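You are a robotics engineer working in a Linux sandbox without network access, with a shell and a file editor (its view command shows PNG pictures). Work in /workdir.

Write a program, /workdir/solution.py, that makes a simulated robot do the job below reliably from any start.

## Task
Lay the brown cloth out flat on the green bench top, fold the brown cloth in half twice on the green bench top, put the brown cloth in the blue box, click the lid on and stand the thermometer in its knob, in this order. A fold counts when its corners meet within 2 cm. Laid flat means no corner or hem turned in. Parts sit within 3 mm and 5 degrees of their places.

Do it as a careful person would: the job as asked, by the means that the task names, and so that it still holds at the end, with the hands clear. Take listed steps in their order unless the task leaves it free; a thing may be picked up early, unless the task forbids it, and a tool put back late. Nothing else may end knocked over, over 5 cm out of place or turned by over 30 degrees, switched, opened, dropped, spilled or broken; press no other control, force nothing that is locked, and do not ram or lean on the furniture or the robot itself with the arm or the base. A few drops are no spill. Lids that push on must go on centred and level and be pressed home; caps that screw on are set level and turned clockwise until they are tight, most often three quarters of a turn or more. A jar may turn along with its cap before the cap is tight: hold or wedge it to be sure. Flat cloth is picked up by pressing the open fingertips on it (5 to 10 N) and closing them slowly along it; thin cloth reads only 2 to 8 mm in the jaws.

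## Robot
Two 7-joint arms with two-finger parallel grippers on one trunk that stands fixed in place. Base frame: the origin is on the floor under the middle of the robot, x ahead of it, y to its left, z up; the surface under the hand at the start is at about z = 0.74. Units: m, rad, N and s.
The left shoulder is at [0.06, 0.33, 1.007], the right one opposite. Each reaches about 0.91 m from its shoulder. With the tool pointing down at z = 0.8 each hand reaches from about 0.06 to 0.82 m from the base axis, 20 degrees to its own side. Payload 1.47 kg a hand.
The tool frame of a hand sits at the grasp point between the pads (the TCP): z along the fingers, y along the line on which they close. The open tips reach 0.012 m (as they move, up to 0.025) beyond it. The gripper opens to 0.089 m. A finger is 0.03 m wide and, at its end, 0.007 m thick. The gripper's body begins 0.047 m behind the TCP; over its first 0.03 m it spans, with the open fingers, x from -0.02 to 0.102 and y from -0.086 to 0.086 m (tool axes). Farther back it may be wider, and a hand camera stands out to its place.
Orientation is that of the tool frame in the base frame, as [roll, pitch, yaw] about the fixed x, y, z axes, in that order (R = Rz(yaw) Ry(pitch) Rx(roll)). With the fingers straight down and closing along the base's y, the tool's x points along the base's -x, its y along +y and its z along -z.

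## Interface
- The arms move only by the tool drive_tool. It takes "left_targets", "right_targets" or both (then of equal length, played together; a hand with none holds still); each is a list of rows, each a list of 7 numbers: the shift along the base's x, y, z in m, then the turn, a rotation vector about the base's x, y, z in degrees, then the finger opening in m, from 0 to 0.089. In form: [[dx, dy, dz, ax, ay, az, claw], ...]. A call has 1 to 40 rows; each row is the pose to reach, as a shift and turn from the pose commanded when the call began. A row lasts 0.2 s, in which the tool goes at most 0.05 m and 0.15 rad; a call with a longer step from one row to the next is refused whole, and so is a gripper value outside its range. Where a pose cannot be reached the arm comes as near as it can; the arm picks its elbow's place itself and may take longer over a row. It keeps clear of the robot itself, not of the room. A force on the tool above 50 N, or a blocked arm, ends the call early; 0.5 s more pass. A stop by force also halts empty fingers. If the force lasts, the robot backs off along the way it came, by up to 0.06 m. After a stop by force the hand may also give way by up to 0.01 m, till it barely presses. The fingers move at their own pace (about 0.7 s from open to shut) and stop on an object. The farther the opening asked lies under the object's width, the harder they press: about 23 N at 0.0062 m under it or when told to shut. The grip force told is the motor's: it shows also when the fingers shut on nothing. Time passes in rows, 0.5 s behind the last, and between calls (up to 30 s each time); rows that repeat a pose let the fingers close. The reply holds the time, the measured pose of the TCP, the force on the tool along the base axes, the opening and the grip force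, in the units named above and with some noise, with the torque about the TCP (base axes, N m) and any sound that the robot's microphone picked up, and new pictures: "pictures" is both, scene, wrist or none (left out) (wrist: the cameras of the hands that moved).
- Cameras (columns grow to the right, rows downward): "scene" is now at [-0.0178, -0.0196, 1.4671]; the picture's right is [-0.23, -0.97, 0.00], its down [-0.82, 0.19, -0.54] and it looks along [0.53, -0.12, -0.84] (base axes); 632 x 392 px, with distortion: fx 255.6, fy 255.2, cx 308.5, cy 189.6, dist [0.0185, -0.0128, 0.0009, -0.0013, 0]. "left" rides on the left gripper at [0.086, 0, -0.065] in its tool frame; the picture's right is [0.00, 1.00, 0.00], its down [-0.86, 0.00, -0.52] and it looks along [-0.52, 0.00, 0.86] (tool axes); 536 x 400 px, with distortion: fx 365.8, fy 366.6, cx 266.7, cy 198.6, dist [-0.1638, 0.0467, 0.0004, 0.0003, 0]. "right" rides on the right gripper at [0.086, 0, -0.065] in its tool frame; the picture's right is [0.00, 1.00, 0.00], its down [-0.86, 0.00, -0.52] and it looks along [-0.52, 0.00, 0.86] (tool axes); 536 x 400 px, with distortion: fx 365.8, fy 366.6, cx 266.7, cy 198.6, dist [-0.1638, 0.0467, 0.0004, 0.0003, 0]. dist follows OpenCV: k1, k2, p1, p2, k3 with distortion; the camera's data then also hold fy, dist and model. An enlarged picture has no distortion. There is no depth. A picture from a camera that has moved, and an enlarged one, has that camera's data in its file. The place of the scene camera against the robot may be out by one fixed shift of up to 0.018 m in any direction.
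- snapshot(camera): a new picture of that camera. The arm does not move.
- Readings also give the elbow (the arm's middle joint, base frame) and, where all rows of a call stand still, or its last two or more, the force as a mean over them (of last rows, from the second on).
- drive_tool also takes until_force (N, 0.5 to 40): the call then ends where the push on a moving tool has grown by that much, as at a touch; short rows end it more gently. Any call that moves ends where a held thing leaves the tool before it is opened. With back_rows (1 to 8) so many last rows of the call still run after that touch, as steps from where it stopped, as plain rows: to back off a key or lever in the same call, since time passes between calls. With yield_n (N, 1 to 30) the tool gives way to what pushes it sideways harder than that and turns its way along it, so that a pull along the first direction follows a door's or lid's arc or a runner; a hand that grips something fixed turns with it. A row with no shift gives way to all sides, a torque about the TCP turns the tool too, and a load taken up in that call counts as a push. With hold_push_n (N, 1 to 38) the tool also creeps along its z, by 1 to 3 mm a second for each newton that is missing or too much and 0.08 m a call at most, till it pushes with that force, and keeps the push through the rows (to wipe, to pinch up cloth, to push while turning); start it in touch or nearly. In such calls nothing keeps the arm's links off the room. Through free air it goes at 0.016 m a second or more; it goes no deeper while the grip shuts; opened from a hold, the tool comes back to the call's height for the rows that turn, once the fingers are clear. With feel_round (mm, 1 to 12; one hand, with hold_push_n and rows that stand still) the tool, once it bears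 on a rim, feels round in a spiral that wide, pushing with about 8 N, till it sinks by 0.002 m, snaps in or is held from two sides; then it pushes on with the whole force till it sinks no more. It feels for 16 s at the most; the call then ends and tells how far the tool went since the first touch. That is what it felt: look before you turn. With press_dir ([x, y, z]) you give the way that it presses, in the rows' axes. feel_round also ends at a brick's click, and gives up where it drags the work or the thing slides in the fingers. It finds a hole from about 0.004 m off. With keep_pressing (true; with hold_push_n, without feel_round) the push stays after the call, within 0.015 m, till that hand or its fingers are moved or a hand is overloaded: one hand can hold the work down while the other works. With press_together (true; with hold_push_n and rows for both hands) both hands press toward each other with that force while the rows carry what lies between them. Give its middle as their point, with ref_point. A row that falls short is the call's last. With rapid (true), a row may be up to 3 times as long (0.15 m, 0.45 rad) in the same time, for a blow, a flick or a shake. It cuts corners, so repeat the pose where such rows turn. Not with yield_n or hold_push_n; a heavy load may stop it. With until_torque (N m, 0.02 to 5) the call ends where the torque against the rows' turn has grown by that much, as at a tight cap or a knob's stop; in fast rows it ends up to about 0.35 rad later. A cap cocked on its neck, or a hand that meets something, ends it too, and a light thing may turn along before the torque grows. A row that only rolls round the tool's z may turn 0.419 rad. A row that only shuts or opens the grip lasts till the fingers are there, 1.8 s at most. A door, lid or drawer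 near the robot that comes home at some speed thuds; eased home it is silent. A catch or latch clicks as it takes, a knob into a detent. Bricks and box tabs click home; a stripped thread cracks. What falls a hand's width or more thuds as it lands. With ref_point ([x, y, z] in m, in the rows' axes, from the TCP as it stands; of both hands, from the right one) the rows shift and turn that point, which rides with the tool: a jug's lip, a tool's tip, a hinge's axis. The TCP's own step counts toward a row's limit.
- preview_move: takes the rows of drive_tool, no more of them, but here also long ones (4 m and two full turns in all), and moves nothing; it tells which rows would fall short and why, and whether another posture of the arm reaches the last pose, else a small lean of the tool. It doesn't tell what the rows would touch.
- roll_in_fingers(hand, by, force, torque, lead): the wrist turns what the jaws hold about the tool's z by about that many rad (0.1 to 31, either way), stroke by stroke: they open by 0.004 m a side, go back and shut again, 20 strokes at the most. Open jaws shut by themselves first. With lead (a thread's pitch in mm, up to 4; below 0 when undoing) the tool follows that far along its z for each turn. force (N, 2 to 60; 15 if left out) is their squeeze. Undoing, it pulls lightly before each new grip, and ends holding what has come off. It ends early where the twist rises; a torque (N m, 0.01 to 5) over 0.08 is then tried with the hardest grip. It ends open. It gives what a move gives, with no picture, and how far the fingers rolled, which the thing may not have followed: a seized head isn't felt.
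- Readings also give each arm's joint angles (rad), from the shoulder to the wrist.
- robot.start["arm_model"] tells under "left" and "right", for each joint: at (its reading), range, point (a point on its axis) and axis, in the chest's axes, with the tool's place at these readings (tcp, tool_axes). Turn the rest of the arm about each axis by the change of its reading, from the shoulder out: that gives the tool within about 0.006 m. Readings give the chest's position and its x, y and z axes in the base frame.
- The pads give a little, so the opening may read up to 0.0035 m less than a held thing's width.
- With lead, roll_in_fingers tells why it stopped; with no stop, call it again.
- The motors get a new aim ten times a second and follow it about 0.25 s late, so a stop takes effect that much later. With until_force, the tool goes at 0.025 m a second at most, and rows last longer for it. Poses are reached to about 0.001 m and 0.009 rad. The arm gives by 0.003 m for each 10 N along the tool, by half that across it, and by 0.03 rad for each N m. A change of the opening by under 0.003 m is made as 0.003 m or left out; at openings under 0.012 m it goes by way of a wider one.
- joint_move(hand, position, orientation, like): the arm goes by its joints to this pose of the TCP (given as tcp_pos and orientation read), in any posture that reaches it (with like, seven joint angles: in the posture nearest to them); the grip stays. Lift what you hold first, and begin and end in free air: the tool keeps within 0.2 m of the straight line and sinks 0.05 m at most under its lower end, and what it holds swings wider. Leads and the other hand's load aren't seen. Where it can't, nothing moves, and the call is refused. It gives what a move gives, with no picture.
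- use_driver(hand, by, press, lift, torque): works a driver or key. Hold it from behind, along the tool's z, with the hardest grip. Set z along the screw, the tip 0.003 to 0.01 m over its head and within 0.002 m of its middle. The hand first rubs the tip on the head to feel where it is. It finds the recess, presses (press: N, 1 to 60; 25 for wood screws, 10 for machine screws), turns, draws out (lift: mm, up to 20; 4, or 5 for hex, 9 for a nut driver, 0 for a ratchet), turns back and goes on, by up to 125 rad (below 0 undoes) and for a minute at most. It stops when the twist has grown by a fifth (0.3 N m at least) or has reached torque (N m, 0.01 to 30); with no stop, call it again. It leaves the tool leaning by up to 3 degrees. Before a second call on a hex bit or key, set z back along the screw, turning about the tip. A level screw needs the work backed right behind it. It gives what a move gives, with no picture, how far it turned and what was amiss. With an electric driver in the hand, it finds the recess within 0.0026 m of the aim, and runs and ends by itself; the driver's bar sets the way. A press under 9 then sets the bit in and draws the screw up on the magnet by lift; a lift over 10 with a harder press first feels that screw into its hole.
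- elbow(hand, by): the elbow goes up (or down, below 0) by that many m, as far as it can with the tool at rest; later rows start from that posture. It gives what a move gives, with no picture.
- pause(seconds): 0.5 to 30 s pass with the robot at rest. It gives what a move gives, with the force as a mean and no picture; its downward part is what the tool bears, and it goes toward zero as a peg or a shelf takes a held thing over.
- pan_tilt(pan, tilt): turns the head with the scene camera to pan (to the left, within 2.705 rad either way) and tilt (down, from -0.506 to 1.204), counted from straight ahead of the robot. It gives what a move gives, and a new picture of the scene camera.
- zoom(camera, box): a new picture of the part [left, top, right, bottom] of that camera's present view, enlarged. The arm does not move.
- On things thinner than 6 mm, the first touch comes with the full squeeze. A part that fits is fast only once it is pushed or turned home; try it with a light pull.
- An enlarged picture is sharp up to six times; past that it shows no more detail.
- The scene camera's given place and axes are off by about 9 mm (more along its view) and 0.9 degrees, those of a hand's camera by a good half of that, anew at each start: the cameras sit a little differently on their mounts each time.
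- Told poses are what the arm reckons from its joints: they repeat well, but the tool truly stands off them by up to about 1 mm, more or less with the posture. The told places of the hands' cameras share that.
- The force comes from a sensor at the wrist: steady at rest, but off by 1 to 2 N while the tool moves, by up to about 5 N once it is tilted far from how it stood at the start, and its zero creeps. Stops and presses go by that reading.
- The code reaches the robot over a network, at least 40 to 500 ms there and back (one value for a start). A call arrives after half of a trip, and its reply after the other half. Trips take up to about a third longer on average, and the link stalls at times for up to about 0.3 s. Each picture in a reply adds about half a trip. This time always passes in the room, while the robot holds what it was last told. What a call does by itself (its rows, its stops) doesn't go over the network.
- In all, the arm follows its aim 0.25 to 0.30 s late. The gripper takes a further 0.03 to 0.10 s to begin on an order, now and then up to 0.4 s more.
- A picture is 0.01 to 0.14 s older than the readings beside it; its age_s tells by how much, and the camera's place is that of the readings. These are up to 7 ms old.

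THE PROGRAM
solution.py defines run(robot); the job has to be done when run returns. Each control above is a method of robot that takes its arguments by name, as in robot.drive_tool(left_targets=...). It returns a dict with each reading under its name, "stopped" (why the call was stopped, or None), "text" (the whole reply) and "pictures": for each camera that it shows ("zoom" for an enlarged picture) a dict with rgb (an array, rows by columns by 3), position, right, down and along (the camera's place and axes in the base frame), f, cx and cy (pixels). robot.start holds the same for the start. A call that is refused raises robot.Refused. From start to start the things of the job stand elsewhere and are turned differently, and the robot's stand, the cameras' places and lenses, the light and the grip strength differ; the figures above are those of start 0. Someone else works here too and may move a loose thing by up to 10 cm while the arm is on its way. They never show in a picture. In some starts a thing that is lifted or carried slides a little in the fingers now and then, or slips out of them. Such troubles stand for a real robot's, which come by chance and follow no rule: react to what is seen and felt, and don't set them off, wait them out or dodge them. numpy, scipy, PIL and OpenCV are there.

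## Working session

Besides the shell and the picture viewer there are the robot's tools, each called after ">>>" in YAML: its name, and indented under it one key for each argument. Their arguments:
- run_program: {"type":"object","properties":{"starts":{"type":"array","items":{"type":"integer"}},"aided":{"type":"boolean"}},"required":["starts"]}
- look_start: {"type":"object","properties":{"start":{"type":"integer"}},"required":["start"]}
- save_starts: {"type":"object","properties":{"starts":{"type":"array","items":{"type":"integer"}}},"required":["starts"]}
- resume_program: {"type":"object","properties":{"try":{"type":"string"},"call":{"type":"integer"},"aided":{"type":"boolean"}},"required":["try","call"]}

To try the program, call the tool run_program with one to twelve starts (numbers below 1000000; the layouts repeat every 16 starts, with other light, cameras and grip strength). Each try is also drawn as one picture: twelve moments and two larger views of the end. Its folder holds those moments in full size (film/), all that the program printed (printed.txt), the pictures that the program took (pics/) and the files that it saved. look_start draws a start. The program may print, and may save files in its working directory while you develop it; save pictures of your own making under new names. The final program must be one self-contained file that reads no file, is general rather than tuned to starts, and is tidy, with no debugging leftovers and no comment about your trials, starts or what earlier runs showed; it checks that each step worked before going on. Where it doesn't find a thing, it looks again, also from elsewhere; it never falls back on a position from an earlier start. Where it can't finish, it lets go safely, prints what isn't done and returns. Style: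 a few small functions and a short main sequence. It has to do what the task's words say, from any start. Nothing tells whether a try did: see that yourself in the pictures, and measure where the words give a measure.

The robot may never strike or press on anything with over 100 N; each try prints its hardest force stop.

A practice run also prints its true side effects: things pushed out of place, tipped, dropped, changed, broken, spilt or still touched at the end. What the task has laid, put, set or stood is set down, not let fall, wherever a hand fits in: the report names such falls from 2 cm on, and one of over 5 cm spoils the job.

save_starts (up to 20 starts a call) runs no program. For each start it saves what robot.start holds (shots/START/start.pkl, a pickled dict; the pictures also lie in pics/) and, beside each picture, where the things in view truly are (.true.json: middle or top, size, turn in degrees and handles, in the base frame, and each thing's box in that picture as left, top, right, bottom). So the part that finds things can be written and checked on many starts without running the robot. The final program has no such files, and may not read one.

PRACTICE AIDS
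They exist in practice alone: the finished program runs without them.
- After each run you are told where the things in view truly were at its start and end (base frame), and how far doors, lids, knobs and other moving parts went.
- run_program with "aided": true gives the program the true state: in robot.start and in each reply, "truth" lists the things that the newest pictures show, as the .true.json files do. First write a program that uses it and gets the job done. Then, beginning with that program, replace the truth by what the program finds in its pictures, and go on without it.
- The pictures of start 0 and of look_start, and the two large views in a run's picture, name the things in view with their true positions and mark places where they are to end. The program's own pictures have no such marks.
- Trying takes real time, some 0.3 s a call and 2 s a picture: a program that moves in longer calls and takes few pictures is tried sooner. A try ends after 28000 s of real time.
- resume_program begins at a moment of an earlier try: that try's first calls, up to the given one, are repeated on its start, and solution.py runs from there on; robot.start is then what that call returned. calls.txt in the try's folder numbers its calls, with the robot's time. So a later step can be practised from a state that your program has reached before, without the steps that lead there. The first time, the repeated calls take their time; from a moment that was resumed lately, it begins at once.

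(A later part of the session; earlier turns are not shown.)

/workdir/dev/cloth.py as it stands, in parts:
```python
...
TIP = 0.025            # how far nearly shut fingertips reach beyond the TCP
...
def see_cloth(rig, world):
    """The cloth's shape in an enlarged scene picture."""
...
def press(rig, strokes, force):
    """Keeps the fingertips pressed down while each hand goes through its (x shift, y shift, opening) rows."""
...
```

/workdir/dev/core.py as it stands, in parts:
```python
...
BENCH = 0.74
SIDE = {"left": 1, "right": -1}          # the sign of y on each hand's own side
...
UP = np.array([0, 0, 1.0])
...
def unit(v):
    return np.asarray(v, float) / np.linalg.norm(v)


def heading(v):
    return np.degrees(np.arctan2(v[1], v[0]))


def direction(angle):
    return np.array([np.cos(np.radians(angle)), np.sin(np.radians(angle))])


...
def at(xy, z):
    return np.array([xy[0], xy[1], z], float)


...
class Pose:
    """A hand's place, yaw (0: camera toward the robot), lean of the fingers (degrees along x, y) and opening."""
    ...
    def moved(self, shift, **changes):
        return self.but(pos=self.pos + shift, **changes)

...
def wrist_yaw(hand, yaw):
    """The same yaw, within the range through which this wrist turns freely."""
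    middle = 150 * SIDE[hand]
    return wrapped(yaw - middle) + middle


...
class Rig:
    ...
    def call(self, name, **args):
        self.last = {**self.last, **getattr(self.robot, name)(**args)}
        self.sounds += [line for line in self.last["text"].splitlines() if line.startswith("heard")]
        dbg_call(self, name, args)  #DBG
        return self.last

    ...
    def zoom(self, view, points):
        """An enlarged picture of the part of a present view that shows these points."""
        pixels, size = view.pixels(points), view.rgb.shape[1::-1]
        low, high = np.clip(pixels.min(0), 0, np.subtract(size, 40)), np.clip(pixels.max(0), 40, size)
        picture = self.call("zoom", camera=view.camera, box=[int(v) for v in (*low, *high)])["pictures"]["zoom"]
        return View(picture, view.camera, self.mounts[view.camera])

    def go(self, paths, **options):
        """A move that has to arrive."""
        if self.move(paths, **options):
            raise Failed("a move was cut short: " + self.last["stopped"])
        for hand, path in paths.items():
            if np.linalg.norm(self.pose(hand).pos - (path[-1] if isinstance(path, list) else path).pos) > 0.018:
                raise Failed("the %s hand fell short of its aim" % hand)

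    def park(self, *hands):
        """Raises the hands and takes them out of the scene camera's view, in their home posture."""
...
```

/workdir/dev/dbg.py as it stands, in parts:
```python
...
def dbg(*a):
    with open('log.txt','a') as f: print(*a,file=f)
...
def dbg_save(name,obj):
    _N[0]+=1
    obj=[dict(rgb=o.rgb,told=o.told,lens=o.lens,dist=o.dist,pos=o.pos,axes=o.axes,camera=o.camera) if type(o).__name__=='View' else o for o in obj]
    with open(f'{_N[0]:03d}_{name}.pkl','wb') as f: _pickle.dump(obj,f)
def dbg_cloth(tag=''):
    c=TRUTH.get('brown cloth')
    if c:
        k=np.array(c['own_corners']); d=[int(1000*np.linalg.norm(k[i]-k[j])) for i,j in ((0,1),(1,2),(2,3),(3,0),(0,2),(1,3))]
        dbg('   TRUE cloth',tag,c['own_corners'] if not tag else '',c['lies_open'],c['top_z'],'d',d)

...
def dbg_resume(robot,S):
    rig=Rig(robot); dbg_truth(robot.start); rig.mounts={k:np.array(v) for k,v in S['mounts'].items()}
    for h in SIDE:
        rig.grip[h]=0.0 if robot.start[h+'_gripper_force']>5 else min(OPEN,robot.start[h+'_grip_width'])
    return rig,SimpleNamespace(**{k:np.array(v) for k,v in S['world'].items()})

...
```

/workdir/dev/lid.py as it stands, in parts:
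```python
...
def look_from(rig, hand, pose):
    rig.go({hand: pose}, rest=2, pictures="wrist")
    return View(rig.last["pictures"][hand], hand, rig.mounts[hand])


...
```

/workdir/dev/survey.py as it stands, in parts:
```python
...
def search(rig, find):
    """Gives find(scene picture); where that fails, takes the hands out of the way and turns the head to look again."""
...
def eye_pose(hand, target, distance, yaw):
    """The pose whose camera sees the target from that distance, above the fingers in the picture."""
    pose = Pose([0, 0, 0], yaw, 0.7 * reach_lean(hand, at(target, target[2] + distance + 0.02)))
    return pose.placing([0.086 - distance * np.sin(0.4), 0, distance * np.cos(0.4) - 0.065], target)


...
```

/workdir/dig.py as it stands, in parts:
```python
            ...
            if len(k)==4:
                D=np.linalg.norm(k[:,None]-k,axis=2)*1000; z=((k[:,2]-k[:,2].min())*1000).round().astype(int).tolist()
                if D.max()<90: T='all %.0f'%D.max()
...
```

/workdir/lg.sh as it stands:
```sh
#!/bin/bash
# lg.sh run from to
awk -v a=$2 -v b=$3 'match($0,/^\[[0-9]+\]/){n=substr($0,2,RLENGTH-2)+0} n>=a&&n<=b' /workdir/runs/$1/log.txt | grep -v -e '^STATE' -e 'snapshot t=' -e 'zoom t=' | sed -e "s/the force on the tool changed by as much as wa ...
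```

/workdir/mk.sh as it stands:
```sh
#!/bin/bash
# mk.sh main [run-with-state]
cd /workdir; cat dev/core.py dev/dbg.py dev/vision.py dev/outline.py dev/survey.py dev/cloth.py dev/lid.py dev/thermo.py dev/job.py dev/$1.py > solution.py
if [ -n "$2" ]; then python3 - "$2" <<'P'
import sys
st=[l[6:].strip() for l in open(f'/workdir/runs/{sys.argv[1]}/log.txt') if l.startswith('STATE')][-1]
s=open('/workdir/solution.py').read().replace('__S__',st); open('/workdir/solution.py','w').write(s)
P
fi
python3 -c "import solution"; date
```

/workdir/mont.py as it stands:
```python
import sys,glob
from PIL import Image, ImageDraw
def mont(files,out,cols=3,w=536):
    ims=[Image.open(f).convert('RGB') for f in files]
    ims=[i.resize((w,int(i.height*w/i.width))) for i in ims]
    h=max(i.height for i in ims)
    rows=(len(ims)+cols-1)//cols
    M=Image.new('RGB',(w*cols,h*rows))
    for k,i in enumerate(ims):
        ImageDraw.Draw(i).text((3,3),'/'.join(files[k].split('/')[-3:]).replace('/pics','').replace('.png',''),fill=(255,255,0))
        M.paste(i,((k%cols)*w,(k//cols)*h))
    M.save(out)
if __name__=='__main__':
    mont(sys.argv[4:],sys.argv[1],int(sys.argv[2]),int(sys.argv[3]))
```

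View /workdir/pics/a.png

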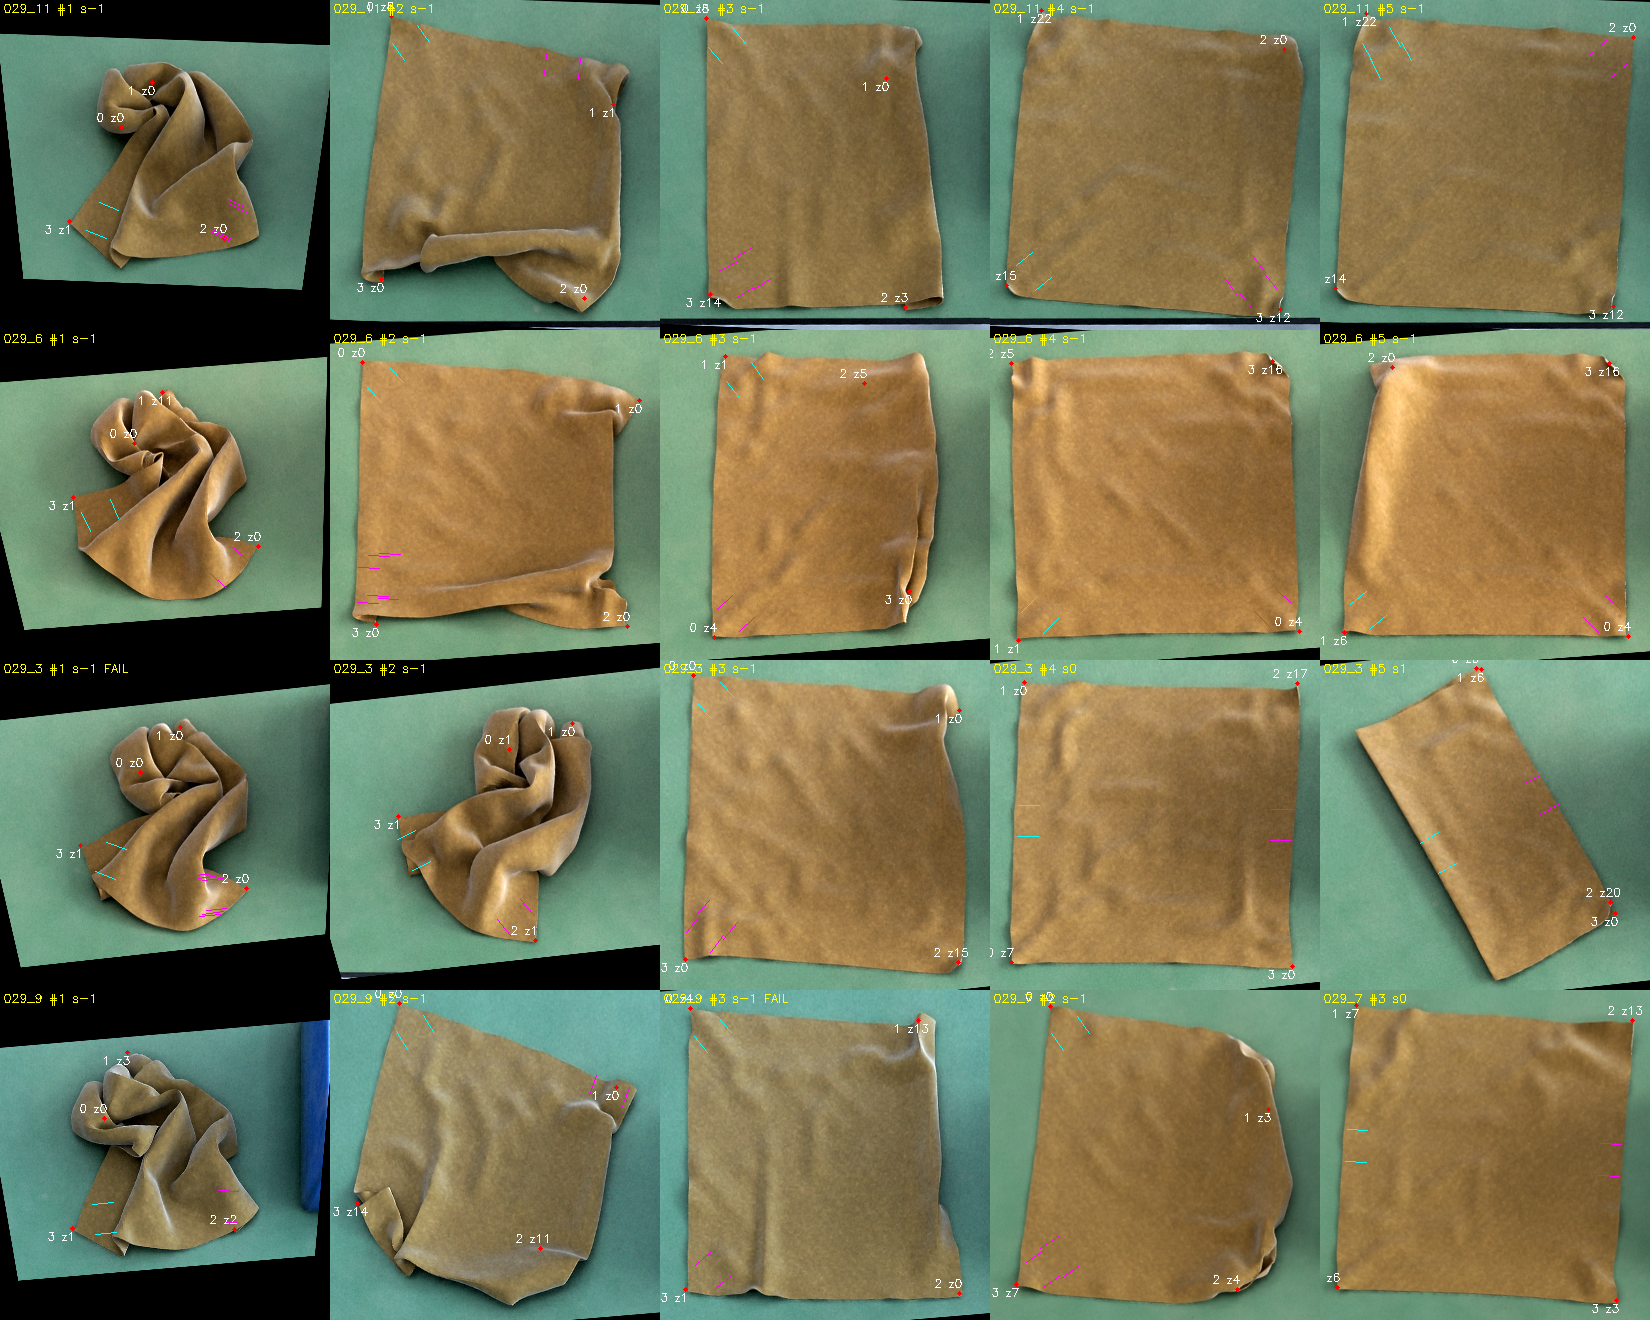

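```bash
cd /workdir && sed -i 's/z=((k\[:,2\]-k\[:,2\].min())\*1000)/z=((k[:,2]-0.741)*1000)/' dig.py && cat > dev/e14.py <<'E'
P=dict(tilt=12,inset=0.001,bite4=0.034,off=0.003,pics=False,drag=0.11,rounds=11,diag=0.037,jaw=0.036)
def closeup(rig,hand,p,yaws,dist=0.15,lean=0):
    for yaw in yaws:
        pose=eye_pose(hand,at(p,BENCH),dist,wrist_yaw(hand,yaw))
        v=look_from(rig,hand,pose)
        z=rig.zoom(v,[at(p[:2]+0.06*direction(d),BENCH) for d in range(0,360,45)])
        dbg_cloth(); dbg_save('close',[z])
def arch(rig,hand,c,inward,inner,outer,by):
    w0,w1=0.012,inner-outer
    pose=Pose(at(c+(inner-w0/2)*inward,BENCH+TIP),wrist_yaw(hand,heading(inward)+90*SIDE[hand]),grip=w0)
    rig.go({hand:[pose.moved(0.04*UP),pose.moved(0.005*UP)]},step=0.02)
    press(rig,{hand:[(0,0,w0)]*6},4)
    press(rig,{hand:[(*(-inward*(w-w0)/2),w) for w in list(np.linspace(w0,w1,8))[1:]+[w1]*3]},6)
    rig.call('drive_tool',hold_push_n=8,press_dir=[0,0,-1],pictures='wrist',**{hand+'_targets':[[*map(float,inward*by/2*k),0,0,0,0,w1-by*k] for k in (0.5,1,1,1,1)]}); rig.grip[hand]=w1-by
    rig.go({hand:rig.pose(hand).moved(0.05*UP)},step=0.02,pictures='wrist')
    dbg('ARCH',inner,outer,by); dbg_cloth()
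def run(robot):
    rig,world=dbg_resume(robot,__S__)
    cloth=see_cloth(rig,world)
    K=np.array(TRUTH['brown cloth']['own_corners']); k=K[:,2].argmax()
    c=cloth.corners[np.argmin(np.linalg.norm(cloth.corners-K[k,:2],axis=1))]
    inward=unit(cloth.middle-c); hand='left' if c[1]>cloth.middle[1] else 'right'
    rig.go({hand:Pose(at(c,0.9),wrist_yaw(hand,heading(inward)+90*SIDE[hand]))})
    for by in (0.0,0.005,0.009,0.013,0.017):
        arch(rig,hand,c,inward,0.052,0.012,by)
    rig.park(hand); see_cloth(rig,world)
E
./mk.sh e14 029_start6
```

```text
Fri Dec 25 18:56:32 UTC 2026
```

>>> resume_program:
  try: "029_start6"
  call: 97
  aided: true

```text
start 6: the program ran to its end; ended at 251 s after 31 calls; force stops 0; side effects: none; picture: runs/031_start6/film.png
truly, at the start (base frame, m): brown cloth middle [0.515, 0.082, 0.756], its own corners [[0.569, 0.121, 0.741], [0.618, 0.088, 0.752], [0.45, -0.022, 0.741], [0.506, 0.191, 0.742]], 33% lying open; green bench top top [0.65, 0.05, 0.74], turned -90.0 degrees; blue box top [0.52, -0.275, 0.798], turned -90.0 degrees; thermometer middle [0.492, 0.308, 0.76], turned 58.0 degrees; white lid middle [0.773, 0.264, 0.76], turned -107.0 degrees; blue box middle [0.52, -0.275, 0.791], turned -90.0 degrees; thermometer stand middle [0.38, 0.375, 0.758], turned -90.0 degrees
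truly, at the end (base frame, m): brown cloth middle [0.528, 0.08, 0.742], its own corners [[0.374, -0.086, 0.746], [0.361, 0.235, 0.741], [0.678, 0.245, 0.746], [0.677, -0.061, 0.753]], 97% lying open; green bench top top [0.65, 0.05, 0.74], turned -90.0 degrees; blue box top [0.52, -0.275, 0.798], turned -90.0 degrees; thermometer middle [0.492, 0.308, 0.76], turned 58.0 degrees; white lid middle [0.734, 0.443, 0.76], turned -89.0 degrees; thermometer stand middle [0.38, 0.375, 0.758], turned -90.0 degrees; blue box middle [0.52, -0.275, 0.791], turned -90.0 degrees
```

```bash
cd /workdir; ./lg.sh 031_start6 0 100 200;  python3 mont.py pics/a.png 4 400 runs/031_start6/pics/*right*.png runs/031_start6/pics/*zoom*.png
```

```text
   TRUE cloth  [[0.353,-0.071,0.745],[0.344,0.252,0.742],[0.659,0.258,0.746],[0.651,-0.04,0.757]] 0.97 0.757 d [323,315,298,299,449,423]
   SEEN sides [0.3241 0.3204 0.3195 0.326 ] blunt 0.0178 dent 0.0125 bulge 0.0029 area 1.011
[4] go  t=199.7 | r [0.6766,-0.0583,0.8998] y-313 l[0,0] F[-0.1,0.0,0.0] w0.089
[5] go<arch  t=201.9 | r [0.6441,-0.0272,0.7698] y-313 l[0,0] F[0.3,0.2,0.1] w0.0122
[6] press<arch  t=203.7 | r [0.6444,-0.0274,0.7664] y-313 l[0,0] F[0.4,-0.1,3.6] w0.0122
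[7] press<arch  t=206.3 | r [0.6546,-0.0349,0.7651] y-313 l[0,0] F[-0.8,0.3,7.0] w0.04
[8] arch  t=207.8 | r [0.6548,-0.035,0.7651] y-313 l[0,0] F[-1.4,0.1,8.0] w0.0403
[9] go<arch  t=209.1 | r [0.6538,-0.0369,0.8093] y-313 l[0,0] F[0.2,-0.1,-0.1] w0.04
ARCH 0.052 0.012 0.0
   TRUE cloth  [[0.357,-0.072,0.746],[0.347,0.249,0.741],[0.665,0.255,0.746],[0.666,-0.054,0.753]] 0.99 0.753 d [321,318,309,309,449,440]
[10] go<arch  t=210.3 | r [0.6438,-0.0271,0.7699] y-313 l[0,0] F[0.3,-0.1,0.7] w0.0122
[11] press<arch  t=212.1 | r [0.6443,-0.0267,0.7662] y-313 l[0,0] F[-0.6,-0.3,4.0] w0.0122
[12] press<arch  t=214.6 | r [0.6548,-0.0353,0.7651] y-313 l[0,0] F[-0.9,-0.1,6.7] w0.0397
[13] arch  t=216.2 | r [0.6543,-0.0348,0.7659] y-313 l[1,0] F[0.1,-0.5,7.4] w0.0349
[14] go<arch  t=217.4 | r [0.6516,-0.0353,0.8083] y-313 l[0,0] F[0.0,-0.3,0.1] w0.0346
ARCH 0.052 0.012 0.005
   TRUE cloth  [[0.36,-0.075,0.746],[0.35,0.247,0.741],[0.667,0.253,0.746],[0.669,-0.057,0.753]] 0.98 0.753 d [322,317,310,309,449,440]
[15] go<arch  t=218.6 | r [0.6441,-0.027,0.7715] y-313 l[0,0] F[0.0,0.0,0.3] w0.0115
[16] press<arch  t=220.4 | r [0.6448,-0.0267,0.7662] y-313 l[0,0] F[-1.1,-0.6,5.1] w0.0115
[17] press<arch  t=223.0 | r [0.6551,-0.0343,0.7654] y-313 l[0,0] F[-1.1,0.6,6.1] w0.04
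[18] arch  t=224.6 | r [0.6545,-0.0334,0.7661] y-313 l[0,0] F[0.7,-1.1,7.6] w0.0304
[19] go<arch  t=225.9 | r [0.6507,-0.0332,0.8095] y-313 l[0,0] F[0.2,0.2,0.6] w0.0301
ARCH 0.052 0.012 0.009
   TRUE cloth  [[0.364,-0.078,0.746],[0.353,0.243,0.741],[0.67,0.251,0.746],[0.671,-0.058,0.753]] 0.98 0.753 d [321,317,309,307,449,438]
[20] go<arch  t=227.1 | r [0.6448,-0.0268,0.7706] y-313 l[0,0] F[-0.1,0.1,1.0] w0.0122
[21] press<arch  t=228.9 | r [0.6452,-0.0263,0.7662] y-313 l[0,0] F[-1.2,-0.4,4.7] w0.0122
[22] press<arch  t=231.5 | r [0.6549,-0.0345,0.7652] y-313 l[0,0] F[-0.4,1.1,5.3] w0.0397
[23] arch  t=233.1 | r [0.6531,-0.0325,0.766] y-313 l[1,0] F[1.4,-1.2,7.9] w0.0272
[24] go<arch  t=234.4 | r [0.6497,-0.0319,0.8091] y-313 l[0,0] F[0.1,-0.3,0.6] w0.0269
ARCH 0.052 0.012 0.013
   TRUE cloth  [[0.369,-0.082,0.746],[0.357,0.239,0.741],[0.675,0.247,0.746],[0.674,-0.061,0.753]] 0.98 0.753 d [321,318,308,305,449,436]
[25] go<arch  t=235.7 | r [0.643,-0.0275,0.7699] y-313 l[0,0] F[-0.1,0.0,0.6] w0.0122
[26] press<arch  t=237.4 | r [0.6444,-0.0271,0.7665] y-313 l[0,0] F[-0.7,-0.5,4.8] w0.0122
[27] press<arch  t=240.0 | r [0.6543,-0.035,0.7652] y-313 l[0,0] F[-0.6,0.7,6.4] w0.0403
[28] arch  t=241.6 | r [0.651,-0.0313,0.7662] y-313 l[0,0] F[1.2,-1.9,7.8] w0.0218
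[29] go<arch  t=243.6 | r [0.647,-0.0308,0.8094] y-313 l[0,0] F[0.1,0.0,0.2] w0.0218
ARCH 0.052 0.012 0.017
   TRUE cloth  [[0.374,-0.086,0.746],[0.361,0.235,0.741],[0.678,0.245,0.746],[0.677,-0.061,0.753]] 0.97 0.753 d [321,317,306,304,449,433]
[30] park  t=250.5 | r [0.3504,-0.4395,1.1003] y-90 l[0,0] F[-0.1,0.2,0.4] w0.089 q[0.6,-0.8,-0.6,2.1,-0.4,1.7,-1.4]
   TRUE cloth  [[0.374,-0.086,0.746],[0.361,0.235,0.741],[0.678,0.245,0.746],[0.677,-0.061,0.753]] 0.97 0.753 d [321,317,306,304,449,433]
   SEEN sides [0.3221 0.3222 0.3225 0.3245] blunt 0.0105 dent 0.0068 bulge 0.0030 area 1.014
```

View /workdir/pics/a.png

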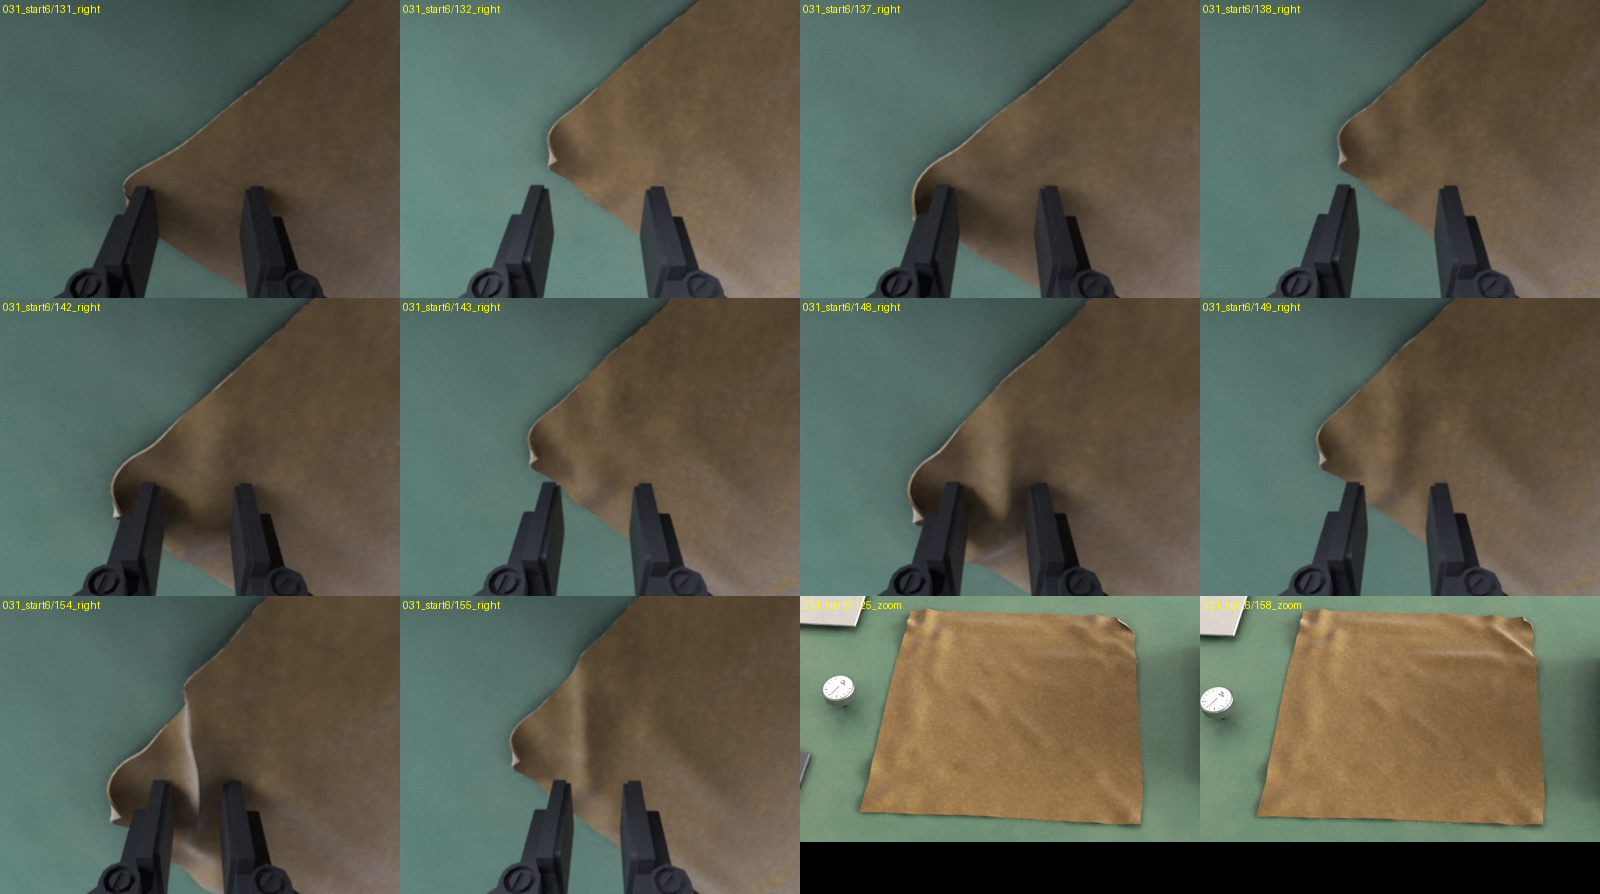

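```bash
cd /workdir && tail -32 runs/029_start7/log.txt | grep -v ^STATE | cut -c1-260; ls runs/029_start7/film; python3 - <<'E'
from PIL import Image
im=Image.open('/workdir/runs/029_start7/film.png'); print(im.size)
E
```

```text
[230] tauten<hang_and_lay<first_fold  t=549.9 | l [0.706, 0.0417, 0.9399] y30 l[6, -3] F[-2.1, -0.5, -0.2] w0.0026 | r [0.4469, -0.1096, 0.9402] y-150 l[0, 0] F[2.0, 0.5, 0.1] w0.0026
half 0.14874494723898893
[231] go<through<lay  t=554.8 | l [0.6069, 0.2137, 0.7702] y30 l[12, -22] F[-1.0, -0.1, 1.6] w0.0026 | r [0.3477, 0.0656, 0.7697] y-150 l[12, -22] F[0.7, -0.2, 0.3] w0.0026
[232] go<slip_off<first_fold  t=557.2 | l [0.607, 0.2148, 0.7702] y30 l[13, -22] F[-0.7, 0.2, 1.2] w0.0176 | r [0.3478, 0.0656, 0.7696] y-150 l[12, -22] F[0.3, -0.5, 0.3] w0.0182
[233] go<slip_off<first_fold  t=559.7 | l [0.5888, 0.2434, 0.83] y30 l[13, -22] F[-0.6, -0.1, 1.0] w0.0176 | r [0.33, 0.0955, 0.8295] y-150 l[12, -22] F[0.5, -0.5, 0.1] w0.0182
[234] park<pack_cloth<persist  t=564.4 | l [0.3504, 0.4405, 1.1] y90 l[0, 0] F[-0.2, 0.2, 0.2] w0.089 q[-0.8, -0.6, 0.3, 2.2, 0.2, 1.6, -2.1] | r [0.35, -0.4379, 1.1005] y-90 l[0, 0] F[0.1, -0.5, 0.6] w0.089 q[0.6, -0.8, -0.6, 2.1, -0.4, 1.7, -1.4]
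[235] reset_posture<park<pack_cloth joint_move t=567.0 | l [0.3507, 0.4395, 1.1001] y90 l[0, 0] F[-0.4, 0.5, -0.2] w0.089 q[0.6, -0.7, -0.6, 2.1, -0.4, 1.6, -1.5]
[236] look<see_cloth<pack_cloth snapshot t=567.0 taken
[237] zoom<see_cloth<pack_cloth zoom t=567.0 3.64 times
   TRUE cloth  [[0.415, -0.079, 0.747], [0.419, -0.075, 0.741], [0.699, 0.089, 0.744], [0.687, 0.082, 0.747]] 0.51 0.761 d [8, 324, 14, 316, 329, 310]
   SEEN sides [0.1613 0.335  0.1615 0.3288] blunt 0.0064 dent 0.0049 bulge 0.0090 area 0.523
STAGE 1 real 1590
[238] go<hover<second_fold  t=574.9 | l [0.4812, 0.1296, 0.8046] y301 l[0, 0] F[-0.2, 0.1, -0.2] w0.0403 | r [0.5537, 0.0108, 0.8072] y-239 l[-6, 10] F[0.1, -0.2, 0.4] w0.04
[239] look<hover<second_fold snapshot t=574.9 taken
   stray 0
   TRUE cloth hover  0.51 0.761 d [8, 324, 14, 316, 329, 310]
[240] go<pinch<second_fold  t=577.1 | l [0.4833, 0.1302, 0.7707] y301 l[0, 0] F[0.1, -0.1, 0.0] w0.0403 | r [0.5536, 0.0119, 0.7723] y-239 l[-6, 10] F[0.2, -0.3, 0.4] w0.04
[241] press<pinch<second_fold  t=579.3 | l [0.4844, 0.129, 0.7661] y301 l[0, 0] F[-1.6, 1.8, 7.8] w0.0403 | r [0.555, 0.0123, 0.7677] y-239 l[-6, 10] F[-1.0, -1.1, 8.6] w0.0403
[242] press<pinch<second_fold  t=587.8 | l [0.4849, 0.1288, 0.7672] y300 l[1, 0] F[-0.2, 0.7, 6.9] w0.0038 | r [0.5553, 0.0125, 0.7688] y-239 l[-6, 11] F[-0.4, -0.4, 8.0] w0.0067
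[243] pinch<second_fold<pack_cloth  t=590.1 | l [0.4827, 0.1296, 0.783] y300 l[0, 0] F[0.6, -1.5, -0.3] w0.0035 | r [0.5525, 0.0101, 0.7832] y-239 l[-6, 10] F[-0.7, 1.5, 0.6] w0.0051
[244] go<through<lift  t=593.9 | l [0.6512, 0.1481, 0.9398] y270 l[0, 0] F[-0.2, 0.2, -0.4] w0.0035 | r [0.6501, 0.0185, 0.94] y-270 l[0, 0] F[0.2, -0.1, 0.4] w0.0051
[245] tauten<hang_and_lay<second_fold  t=595.5 | l [0.6503, 0.1506, 0.9398] y270 l[0, 0] F[-0.5, -1.5, -0.3] w0.0035 | r [0.6485, 0.0163, 0.9402] y-270 l[0, 0] F[0.4, 0.9, 0.6] w0.0048 stopped in row 2 (left hand): FORCE
half 0.06513159988559998
[246] go<through<lay  t=600.1 | l [0.4505, 0.1484, 0.7701] y269 l[25, 0] F[-0.2, 0.2, 0.5] w0.0035 | r [0.4509, 0.0173, 0.7716] y-270 l[26, 0] F[1.3, -0.5, 4.2] w0.0045
[247] go<slip_off<second_fold  t=602.6 | l [0.4508, 0.1483, 0.7705] y269 l[25, 0] F[0.0, 0.3, 1.5] w0.0176 | r [0.4517, 0.0169, 0.7728] y-270 l[26, 0] F[0.3, -0.2, 0.0] w0.0179
[248] go<slip_off<second_fold  t=605.3 | l [0.416, 0.1485, 0.83] y269 l[25, 0] F[-0.5, 0.3, 0.4] w0.0176 | r [0.4139, 0.0183, 0.8283] y-270 l[25, 0] F[0.5, -0.5, -0.1] w0.0179
[249] park<pack_cloth<persist  t=612.0 | l [0.3499, 0.44, 1.0996] y90 l[0, 0] F[-0.1, 0.4, 0.0] w0.089 q[2.2, 0.6, -2.8, 2.2, 0.2, 1.6, -2.2] | r [0.3498, -0.4402, 1.0998] y-90 l[0, 0] F[0.4, -0.1, 0.3] w0.0864 q[1.7, -1.5, -0.6, 2.0, -0.9, 2.4, -0.7]
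[250] reset_posture<park<pack_cloth joint_move t=615.7 | l [0.3497, 0.4401, 1.1] y90 l[0, 0] F[-0.3, -0.2, 0.1] w0.089 q[0.6, -0.7, -0.6, 2.1, -0.4, 1.6, -1.5]
[251] reset_posture<park<pack_cloth joint_move t=618.1 | r [0.3498, -0.4403, 1.1] y-90 l[0, 0] F[0.0, -0.1, 0.5] w0.0864 q[0.6, -0.7, -0.6, 2.2, -0.4, 1.6, -1.5]
FAILED the cloth does not come out neat
[252] park<persist  t=619.3 | l [0.3499, 0.44, 1.1] y90 l[0, 0] F[-0.1, 0.1, -0.5] w0.089 q[0.6, -0.7, -0.6, 2.1, -0.4, 1.6, -1.5] | r [0.3503, -0.4399, 1.0999] y-90 l[0, 0] F[0.1, -0.2, 0.4] w0.0864 q[0.6, -0.7, -0.6, 2.2, -0.4, 1.6, -1.5]
00_0s.png
01_30s.png
02_66s.png
03_94s.png
04_149s.png
05_226s.png
06_321s.png
07_379s.png
08_435s.png
09_490s.png
10_564s.png
11_619s.png
(1280, 1000)
```

View /workdir/runs/029_start7/film.png

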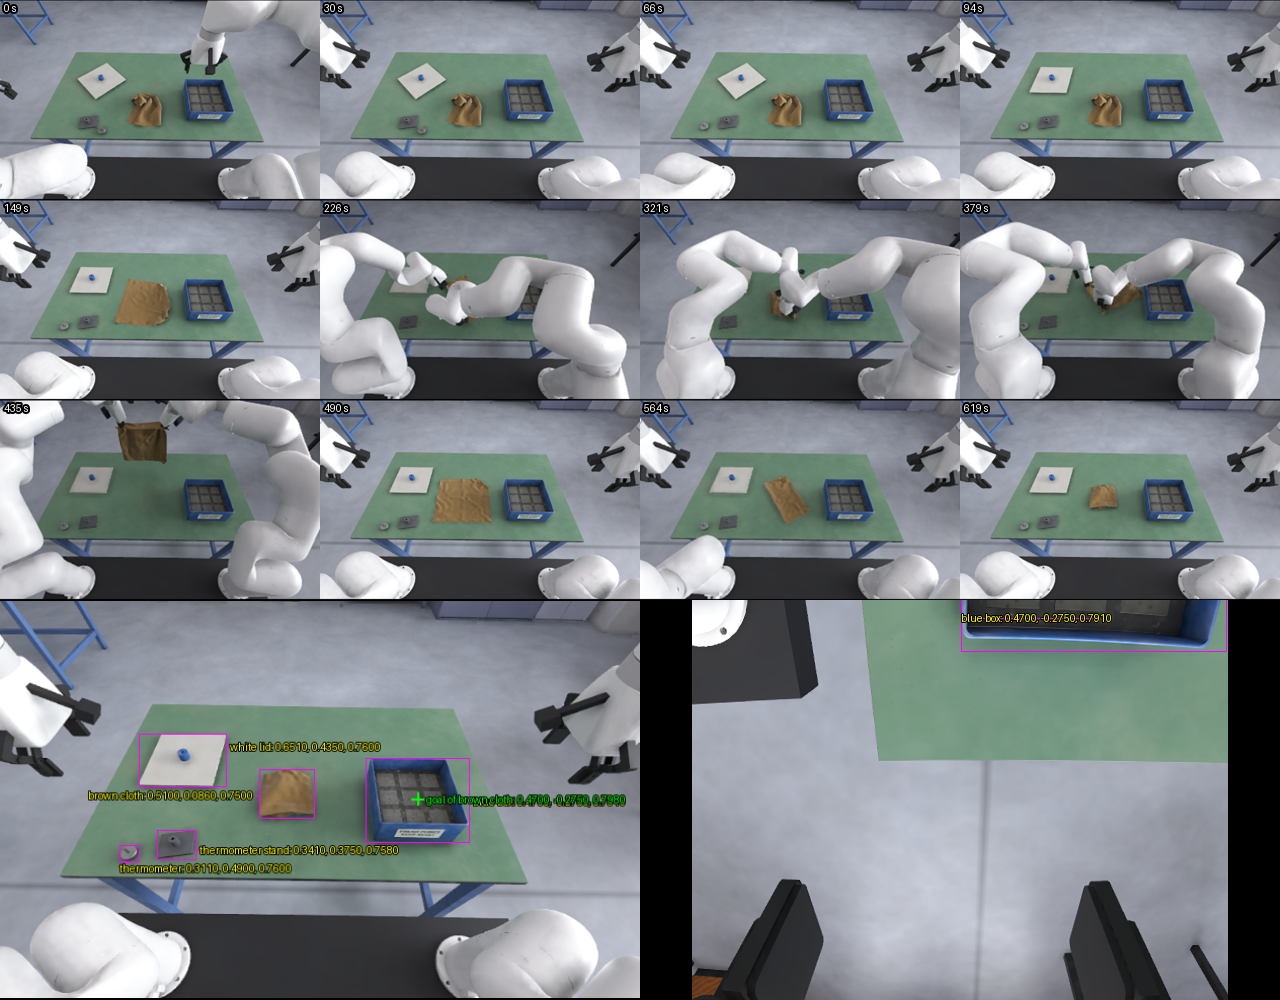

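```bash
cd /workdir && for r in 020 021 022 023 024 025 026 027 028; do ls -d runs/${r}_* >/dev/null 2>&1 && python3 dig.py $r 2>/dev/null | grep -e "==" -e pairs -e "> all" -e "box all" -e "STAGE [012]" | cut -c1-120; done
```

```text
== 020_start12
    3.5 -> box all 25 top 0.836
== 021_start0
== 021_start1
== 021_start9
== 021_start15
== 022_start0
== 022_start2
    2.4/2.4 -> open 0.98 diag 450 z[0, 0, 1, 2] |  | STAGE 0 real 470
    2.4/2.4 -> pairs 10 |  | STAGE 1 real 577
    3.2/4.4 -> all 15 |  | STAGE 2 real 766
    4.0 -> box all 16 top 0.817
== 022_start5
== 022_start13
== 023_start5
== 024_start0
== 024_start5
== 024_start8
== 024_start13
== 025_start0
== 025_start5
    2.9/2.1 -> open 0.97 diag 448 z[15, 0, 7, 10] | 006 004 004 | STAGE 0 real 551
    2.3/2.3 -> pairs 13 | 004 002 006 | STAGE 1 real 693
    2.3/4.4 -> all 19 | 009 009 006 | STAGE 2 real 838
    2.3 -> box all 37 top 0.85
== 025_start8
    2.8/1.9 -> open 0.98 diag 446 z[3, 11, 17, 1] | 005 005 007 | STAGE 0 real 1077
    2.5/2.5 -> pairs 17 | 004 002 006 | STAGE 1 real 1174
== 025_start11
    2.5/2.5 -> open 0.99 diag 451 z[7, 8, 1, 0] | 006 006 004 | STAGE 0 real 568
    2.5/2.8 -> pairs 10 | 004 002 007 | STAGE 1 real 685
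== 026_start5
    -> box all 21 top 0.829
== 027_start5
    -> box all 37 top 0.825
== 028_start5
    -> box all 23 top 0.833
```

```bash
cd /workdir && cat > folds.py <<'E'
# folds.py RUNNO... : true corner offsets after each fold
import sys,re,glob,ast,numpy as np
np.set_printoptions(precision=0,suppress=True)
for r in sys.argv[1:]:
  for d in sorted(glob.glob(f'/workdir/runs/{r}_*'),key=lambda d:int(d.split('start')[1])):
    st=None;prev=None;k=None;w=''
    for l in open(d+'/log.txt'):
        if re.match(r'\[\d+\] pinch<',l): w+=' '+'/'.join('%.1f'%(float(x)*1000) for x in re.findall(r' w(0\.\d+)',l))
        if 'TRUE cloth  [' in l:
            k=np.array(ast.literal_eval(re.search(r'\[\[.*\]\]',l).group(0)))*1000
            if len(k)<4: continue
            D=np.linalg.norm(k[:,None]-k,axis=2); D2=np.linalg.norm(k[:,None,:2]-k[:,:2],axis=2); name=d.split('/')[-1]
            if st==0:
                o=np.argsort(prev[:,0]); b=sorted(o[:2],key=lambda i:prev[i,1]); t=sorted(o[2:],key=lambda i:prev[i,1])
                a=np.array([np.cos(np.radians(-60)),np.sin(np.radians(-60))]); e=np.array([-a[1],a[0]])
                print('%-12s fold1%s  top-bottom long (R,L): %3.0f %3.0f  sideways %3.0f %3.0f  z top %s bottom %s  3D %.0f'%(name,w,*[(k[t[i],:2]-k[b[i],:2])@a for i in(0,1)],*[(k[t[i],:2]-k[b[i],:2])@e for i in(0,1)],k[t,2]-741,k[b,2]-741,max(D[t[0],b[0]],D[t[1],b[1]])))
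                order=[t[0],b[0],b[1],t[1]]
            elif st in(1,2) and 'order' in dir():
                q=k[order]-k[order].mean(0)
                print('%-12s %s%s  bottom..top x %s y %s z %s  3D %.0f 2D %.0f'%(name,'fold2' if st==1 else 'box  ' if k[:,2].min()>790 else 'miss ',w,q[:,0],q[:,1],k[order,2]-k[:,2].min(),D.max(),D2.max()))
            st=None;w=''
        if l.startswith('STAGE'): st=int(l.split()[1]); prev=k; w=''
E
python3 folds.py 022 025 029
```

```text
022_start2   fold1 2.4/2.4  top-bottom long (R,L):   1   3  sideways  -5 -10  z top [2. 1.] bottom [0. 0.]  3D 10
022_start2   fold2 3.2/4.4  bottom..top x [-8.  4.  6. -2.] y [-2.  4.  0. -2.] z [0. 2. 4. 5.]  3D 15 2D 14
022_start2   box   4.0  bottom..top x [-2.  3.  1. -2.] y [-8. -6.  8.  6.] z [0. 2. 4. 5.]  3D 16 2D 15
025_start5   fold1 2.3/2.3  top-bottom long (R,L):   1   3  sideways  -6  -6  z top [13.  5.] bottom [2. 0.]  3D 13
025_start5   fold2 2.3/4.4  bottom..top x [-6.  4.  3. -2.] y [-2. 10. -2. -7.] z [0. 0. 0. 7.]  3D 19 2D 18
025_start5   box   2.3  bottom..top x [ 12.  -0.   5. -16.] y [-16.   8.   4.   3.] z [ 0.  1.  0. 14.]  3D 37 2D 34
025_start8   fold1 2.5/2.5  top-bottom long (R,L):  -4  -0  sideways   3 -13  z top [19. 13.] bottom [3. 4.]  3D 17
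025_start11  fold1 2.5/2.8  top-bottom long (R,L):   5   2  sideways  -4  -4  z top [2. 9.] bottom [0. 0.]  3D 10
025_start11  fold2 2.0/2.5  bottom..top x [  2. -60.  56.   2.] y [-64.  96.  26. -58.] z [ 3.  0.  0. 14.]  3D 172 2D 172
029_start3   fold1 2.8/2.5  top-bottom long (R,L):  -7   2  sideways   4  -9  z top [20.  6.] bottom [0. 0.]  3D 22
029_start3   fold2 1.9/4.7  bottom..top x [-11.   2.   9.   0.] y [ 0.  5. -2. -3.] z [0. 0. 1. 7.]  3D 20 2D 20
029_start3   miss  3.1  bottom..top x [-11.   2.   9.   0.] y [-1.  5. -2. -3.] z [0. 0. 1. 7.]  3D 20 2D 20
029_start3   miss  3.1  bottom..top x [-11.   2.   9.   0.] y [-2.  6. -2. -2.] z [0. 0. 1. 7.]  3D 20 2D 20
029_start3   miss  3.1  bottom..top x [-11.   2.  10.  -1.] y [-3.  5. -1. -1.] z [0. 0. 1. 8.]  3D 21 2D 21
029_start3   box   3.7  bottom..top x [10. -5. -2. -2.] y [-10.   6.   8.  -4.] z [0. 1. 4. 9.]  3D 22 2D 22
029_start4   fold1 2.9/2.3  top-bottom long (R,L):   4   4  sideways  -3  -1  z top [ 1. 10.] bottom [0. 4.]  3D 7
029_start4   fold2 2.0/5.6  bottom..top x [-10.   4.   4.   2.] y [-4.  0.  2.  2.] z [ 1.  0.  6. 11.]  3D 16 2D 15
029_start4   miss  3.2  bottom..top x [-8.  6.  4. -2.] y [-6.  1.  2.  2.] z [ 1.  0.  6. 11.]  3D 16 2D 16
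029_start4   miss  3.2  bottom..top x [-7.  5.  4. -3.] y [-6.  1.  2.  3.] z [ 0.  0.  6. 10.]  3D 15 2D 14
029_start4   box   4.0  bottom..top x [ 4.  0.  0. -4.] y [ 6.  3. -2. -7.] z [ 0.  2.  8. 12.]  3D 19 2D 15
029_start7   fold1 2.6/2.6  top-bottom long (R,L): -27  -6  sideways -13 -15  z top [14. 11.] bottom [1. 4.]  3D 33
029_start7   fold2 1.9/9.6  bottom..top x [ -7. -42.  55.  -6.] y [-50.  81.  31. -63.] z [0. 0. 0. 5.]  3D 149 2D 148
029_start7   fold1 2.6/2.6  top-bottom long (R,L):   1   0  sideways  -5 -14  z top [6. 6.] bottom [0. 3.]  3D 14
```

```bash
cd /workdir && python3 - <<'E'
import re
s=open('folds.py').read()
s=s.replace("print('%-12s fold1%s","u=(prev[t[1]]+prev[b[1]]-prev[t[0]]-prev[b[0]])[:2]; u/=np.linalg.norm(u); w+=' shear %3.0f %3.0f'%tuple((prev[t[i],:2]-prev[b[i],:2])@u for i in(0,1))\n                print('%-12s fold1%s")
open('folds.py','w').write(s)
E
python3 folds.py 022 025 029 | grep fold1; grep -h "TRUE cloth  \[" runs/029_start6/log.txt | sed 's/.*\]\]//' | tail -9
```

```text
022_start2   fold1 2.4/2.4 shear  -5  -6  top-bottom long (R,L):   1   3  sideways  -5 -10  z top [2. 1.] bottom [0. 0.]  3D 10
025_start5   fold1 2.3/2.3 shear  -6   2  top-bottom long (R,L):   1   3  sideways  -6  -6  z top [13.  5.] bottom [2. 0.]  3D 13
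025_start8   fold1 2.5/2.5 shear   5 -10  top-bottom long (R,L):  -4  -0  sideways   3 -13  z top [19. 13.] bottom [3. 4.]  3D 17
025_start11  fold1 2.5/2.8 shear  -3  -5  top-bottom long (R,L):   5   2  sideways  -4  -4  z top [2. 9.] bottom [0. 0.]  3D 10
029_start3   fold1 2.8/2.5 shear   6  -3  top-bottom long (R,L):  -7   2  sideways   4  -9  z top [20.  6.] bottom [0. 0.]  3D 22
029_start4   fold1 2.9/2.3 shear  -2  -0  top-bottom long (R,L):   4   4  sideways  -3  -1  z top [ 1. 10.] bottom [0. 4.]  3D 7
029_start7   fold1 2.6/2.6 shear   1  -3  top-bottom long (R,L): -27  -6  sideways -13 -15  z top [14. 11.] bottom [1. 4.]  3D 33
029_start7   fold1 2.6/2.6 shear  -7  -8  top-bottom long (R,L):   1   0  sideways  -5 -14  z top [6. 6.] bottom [0. 3.]  3D 14
 0.74 0.766 d [325, 163, 241, 230, 338, 343]
 0.97 0.757 d [323, 315, 298, 299, 449, 423]
 0.93 0.773 d [325, 312, 249, 303, 413, 424]
 0.94 0.76 d [324, 319, 249, 302, 416, 425]
 0.98 0.757 d [325, 318, 300, 302, 456, 422]
 0.92 0.771 d [325, 252, 250, 300, 366, 423]
 0.91 0.767 d [325, 265, 241, 270, 403, 370]
 0.92 0.766 d [326, 258, 274, 304, 395, 423]
 0.94 0.767 d [327, 300, 301, 303, 445, 424]
```

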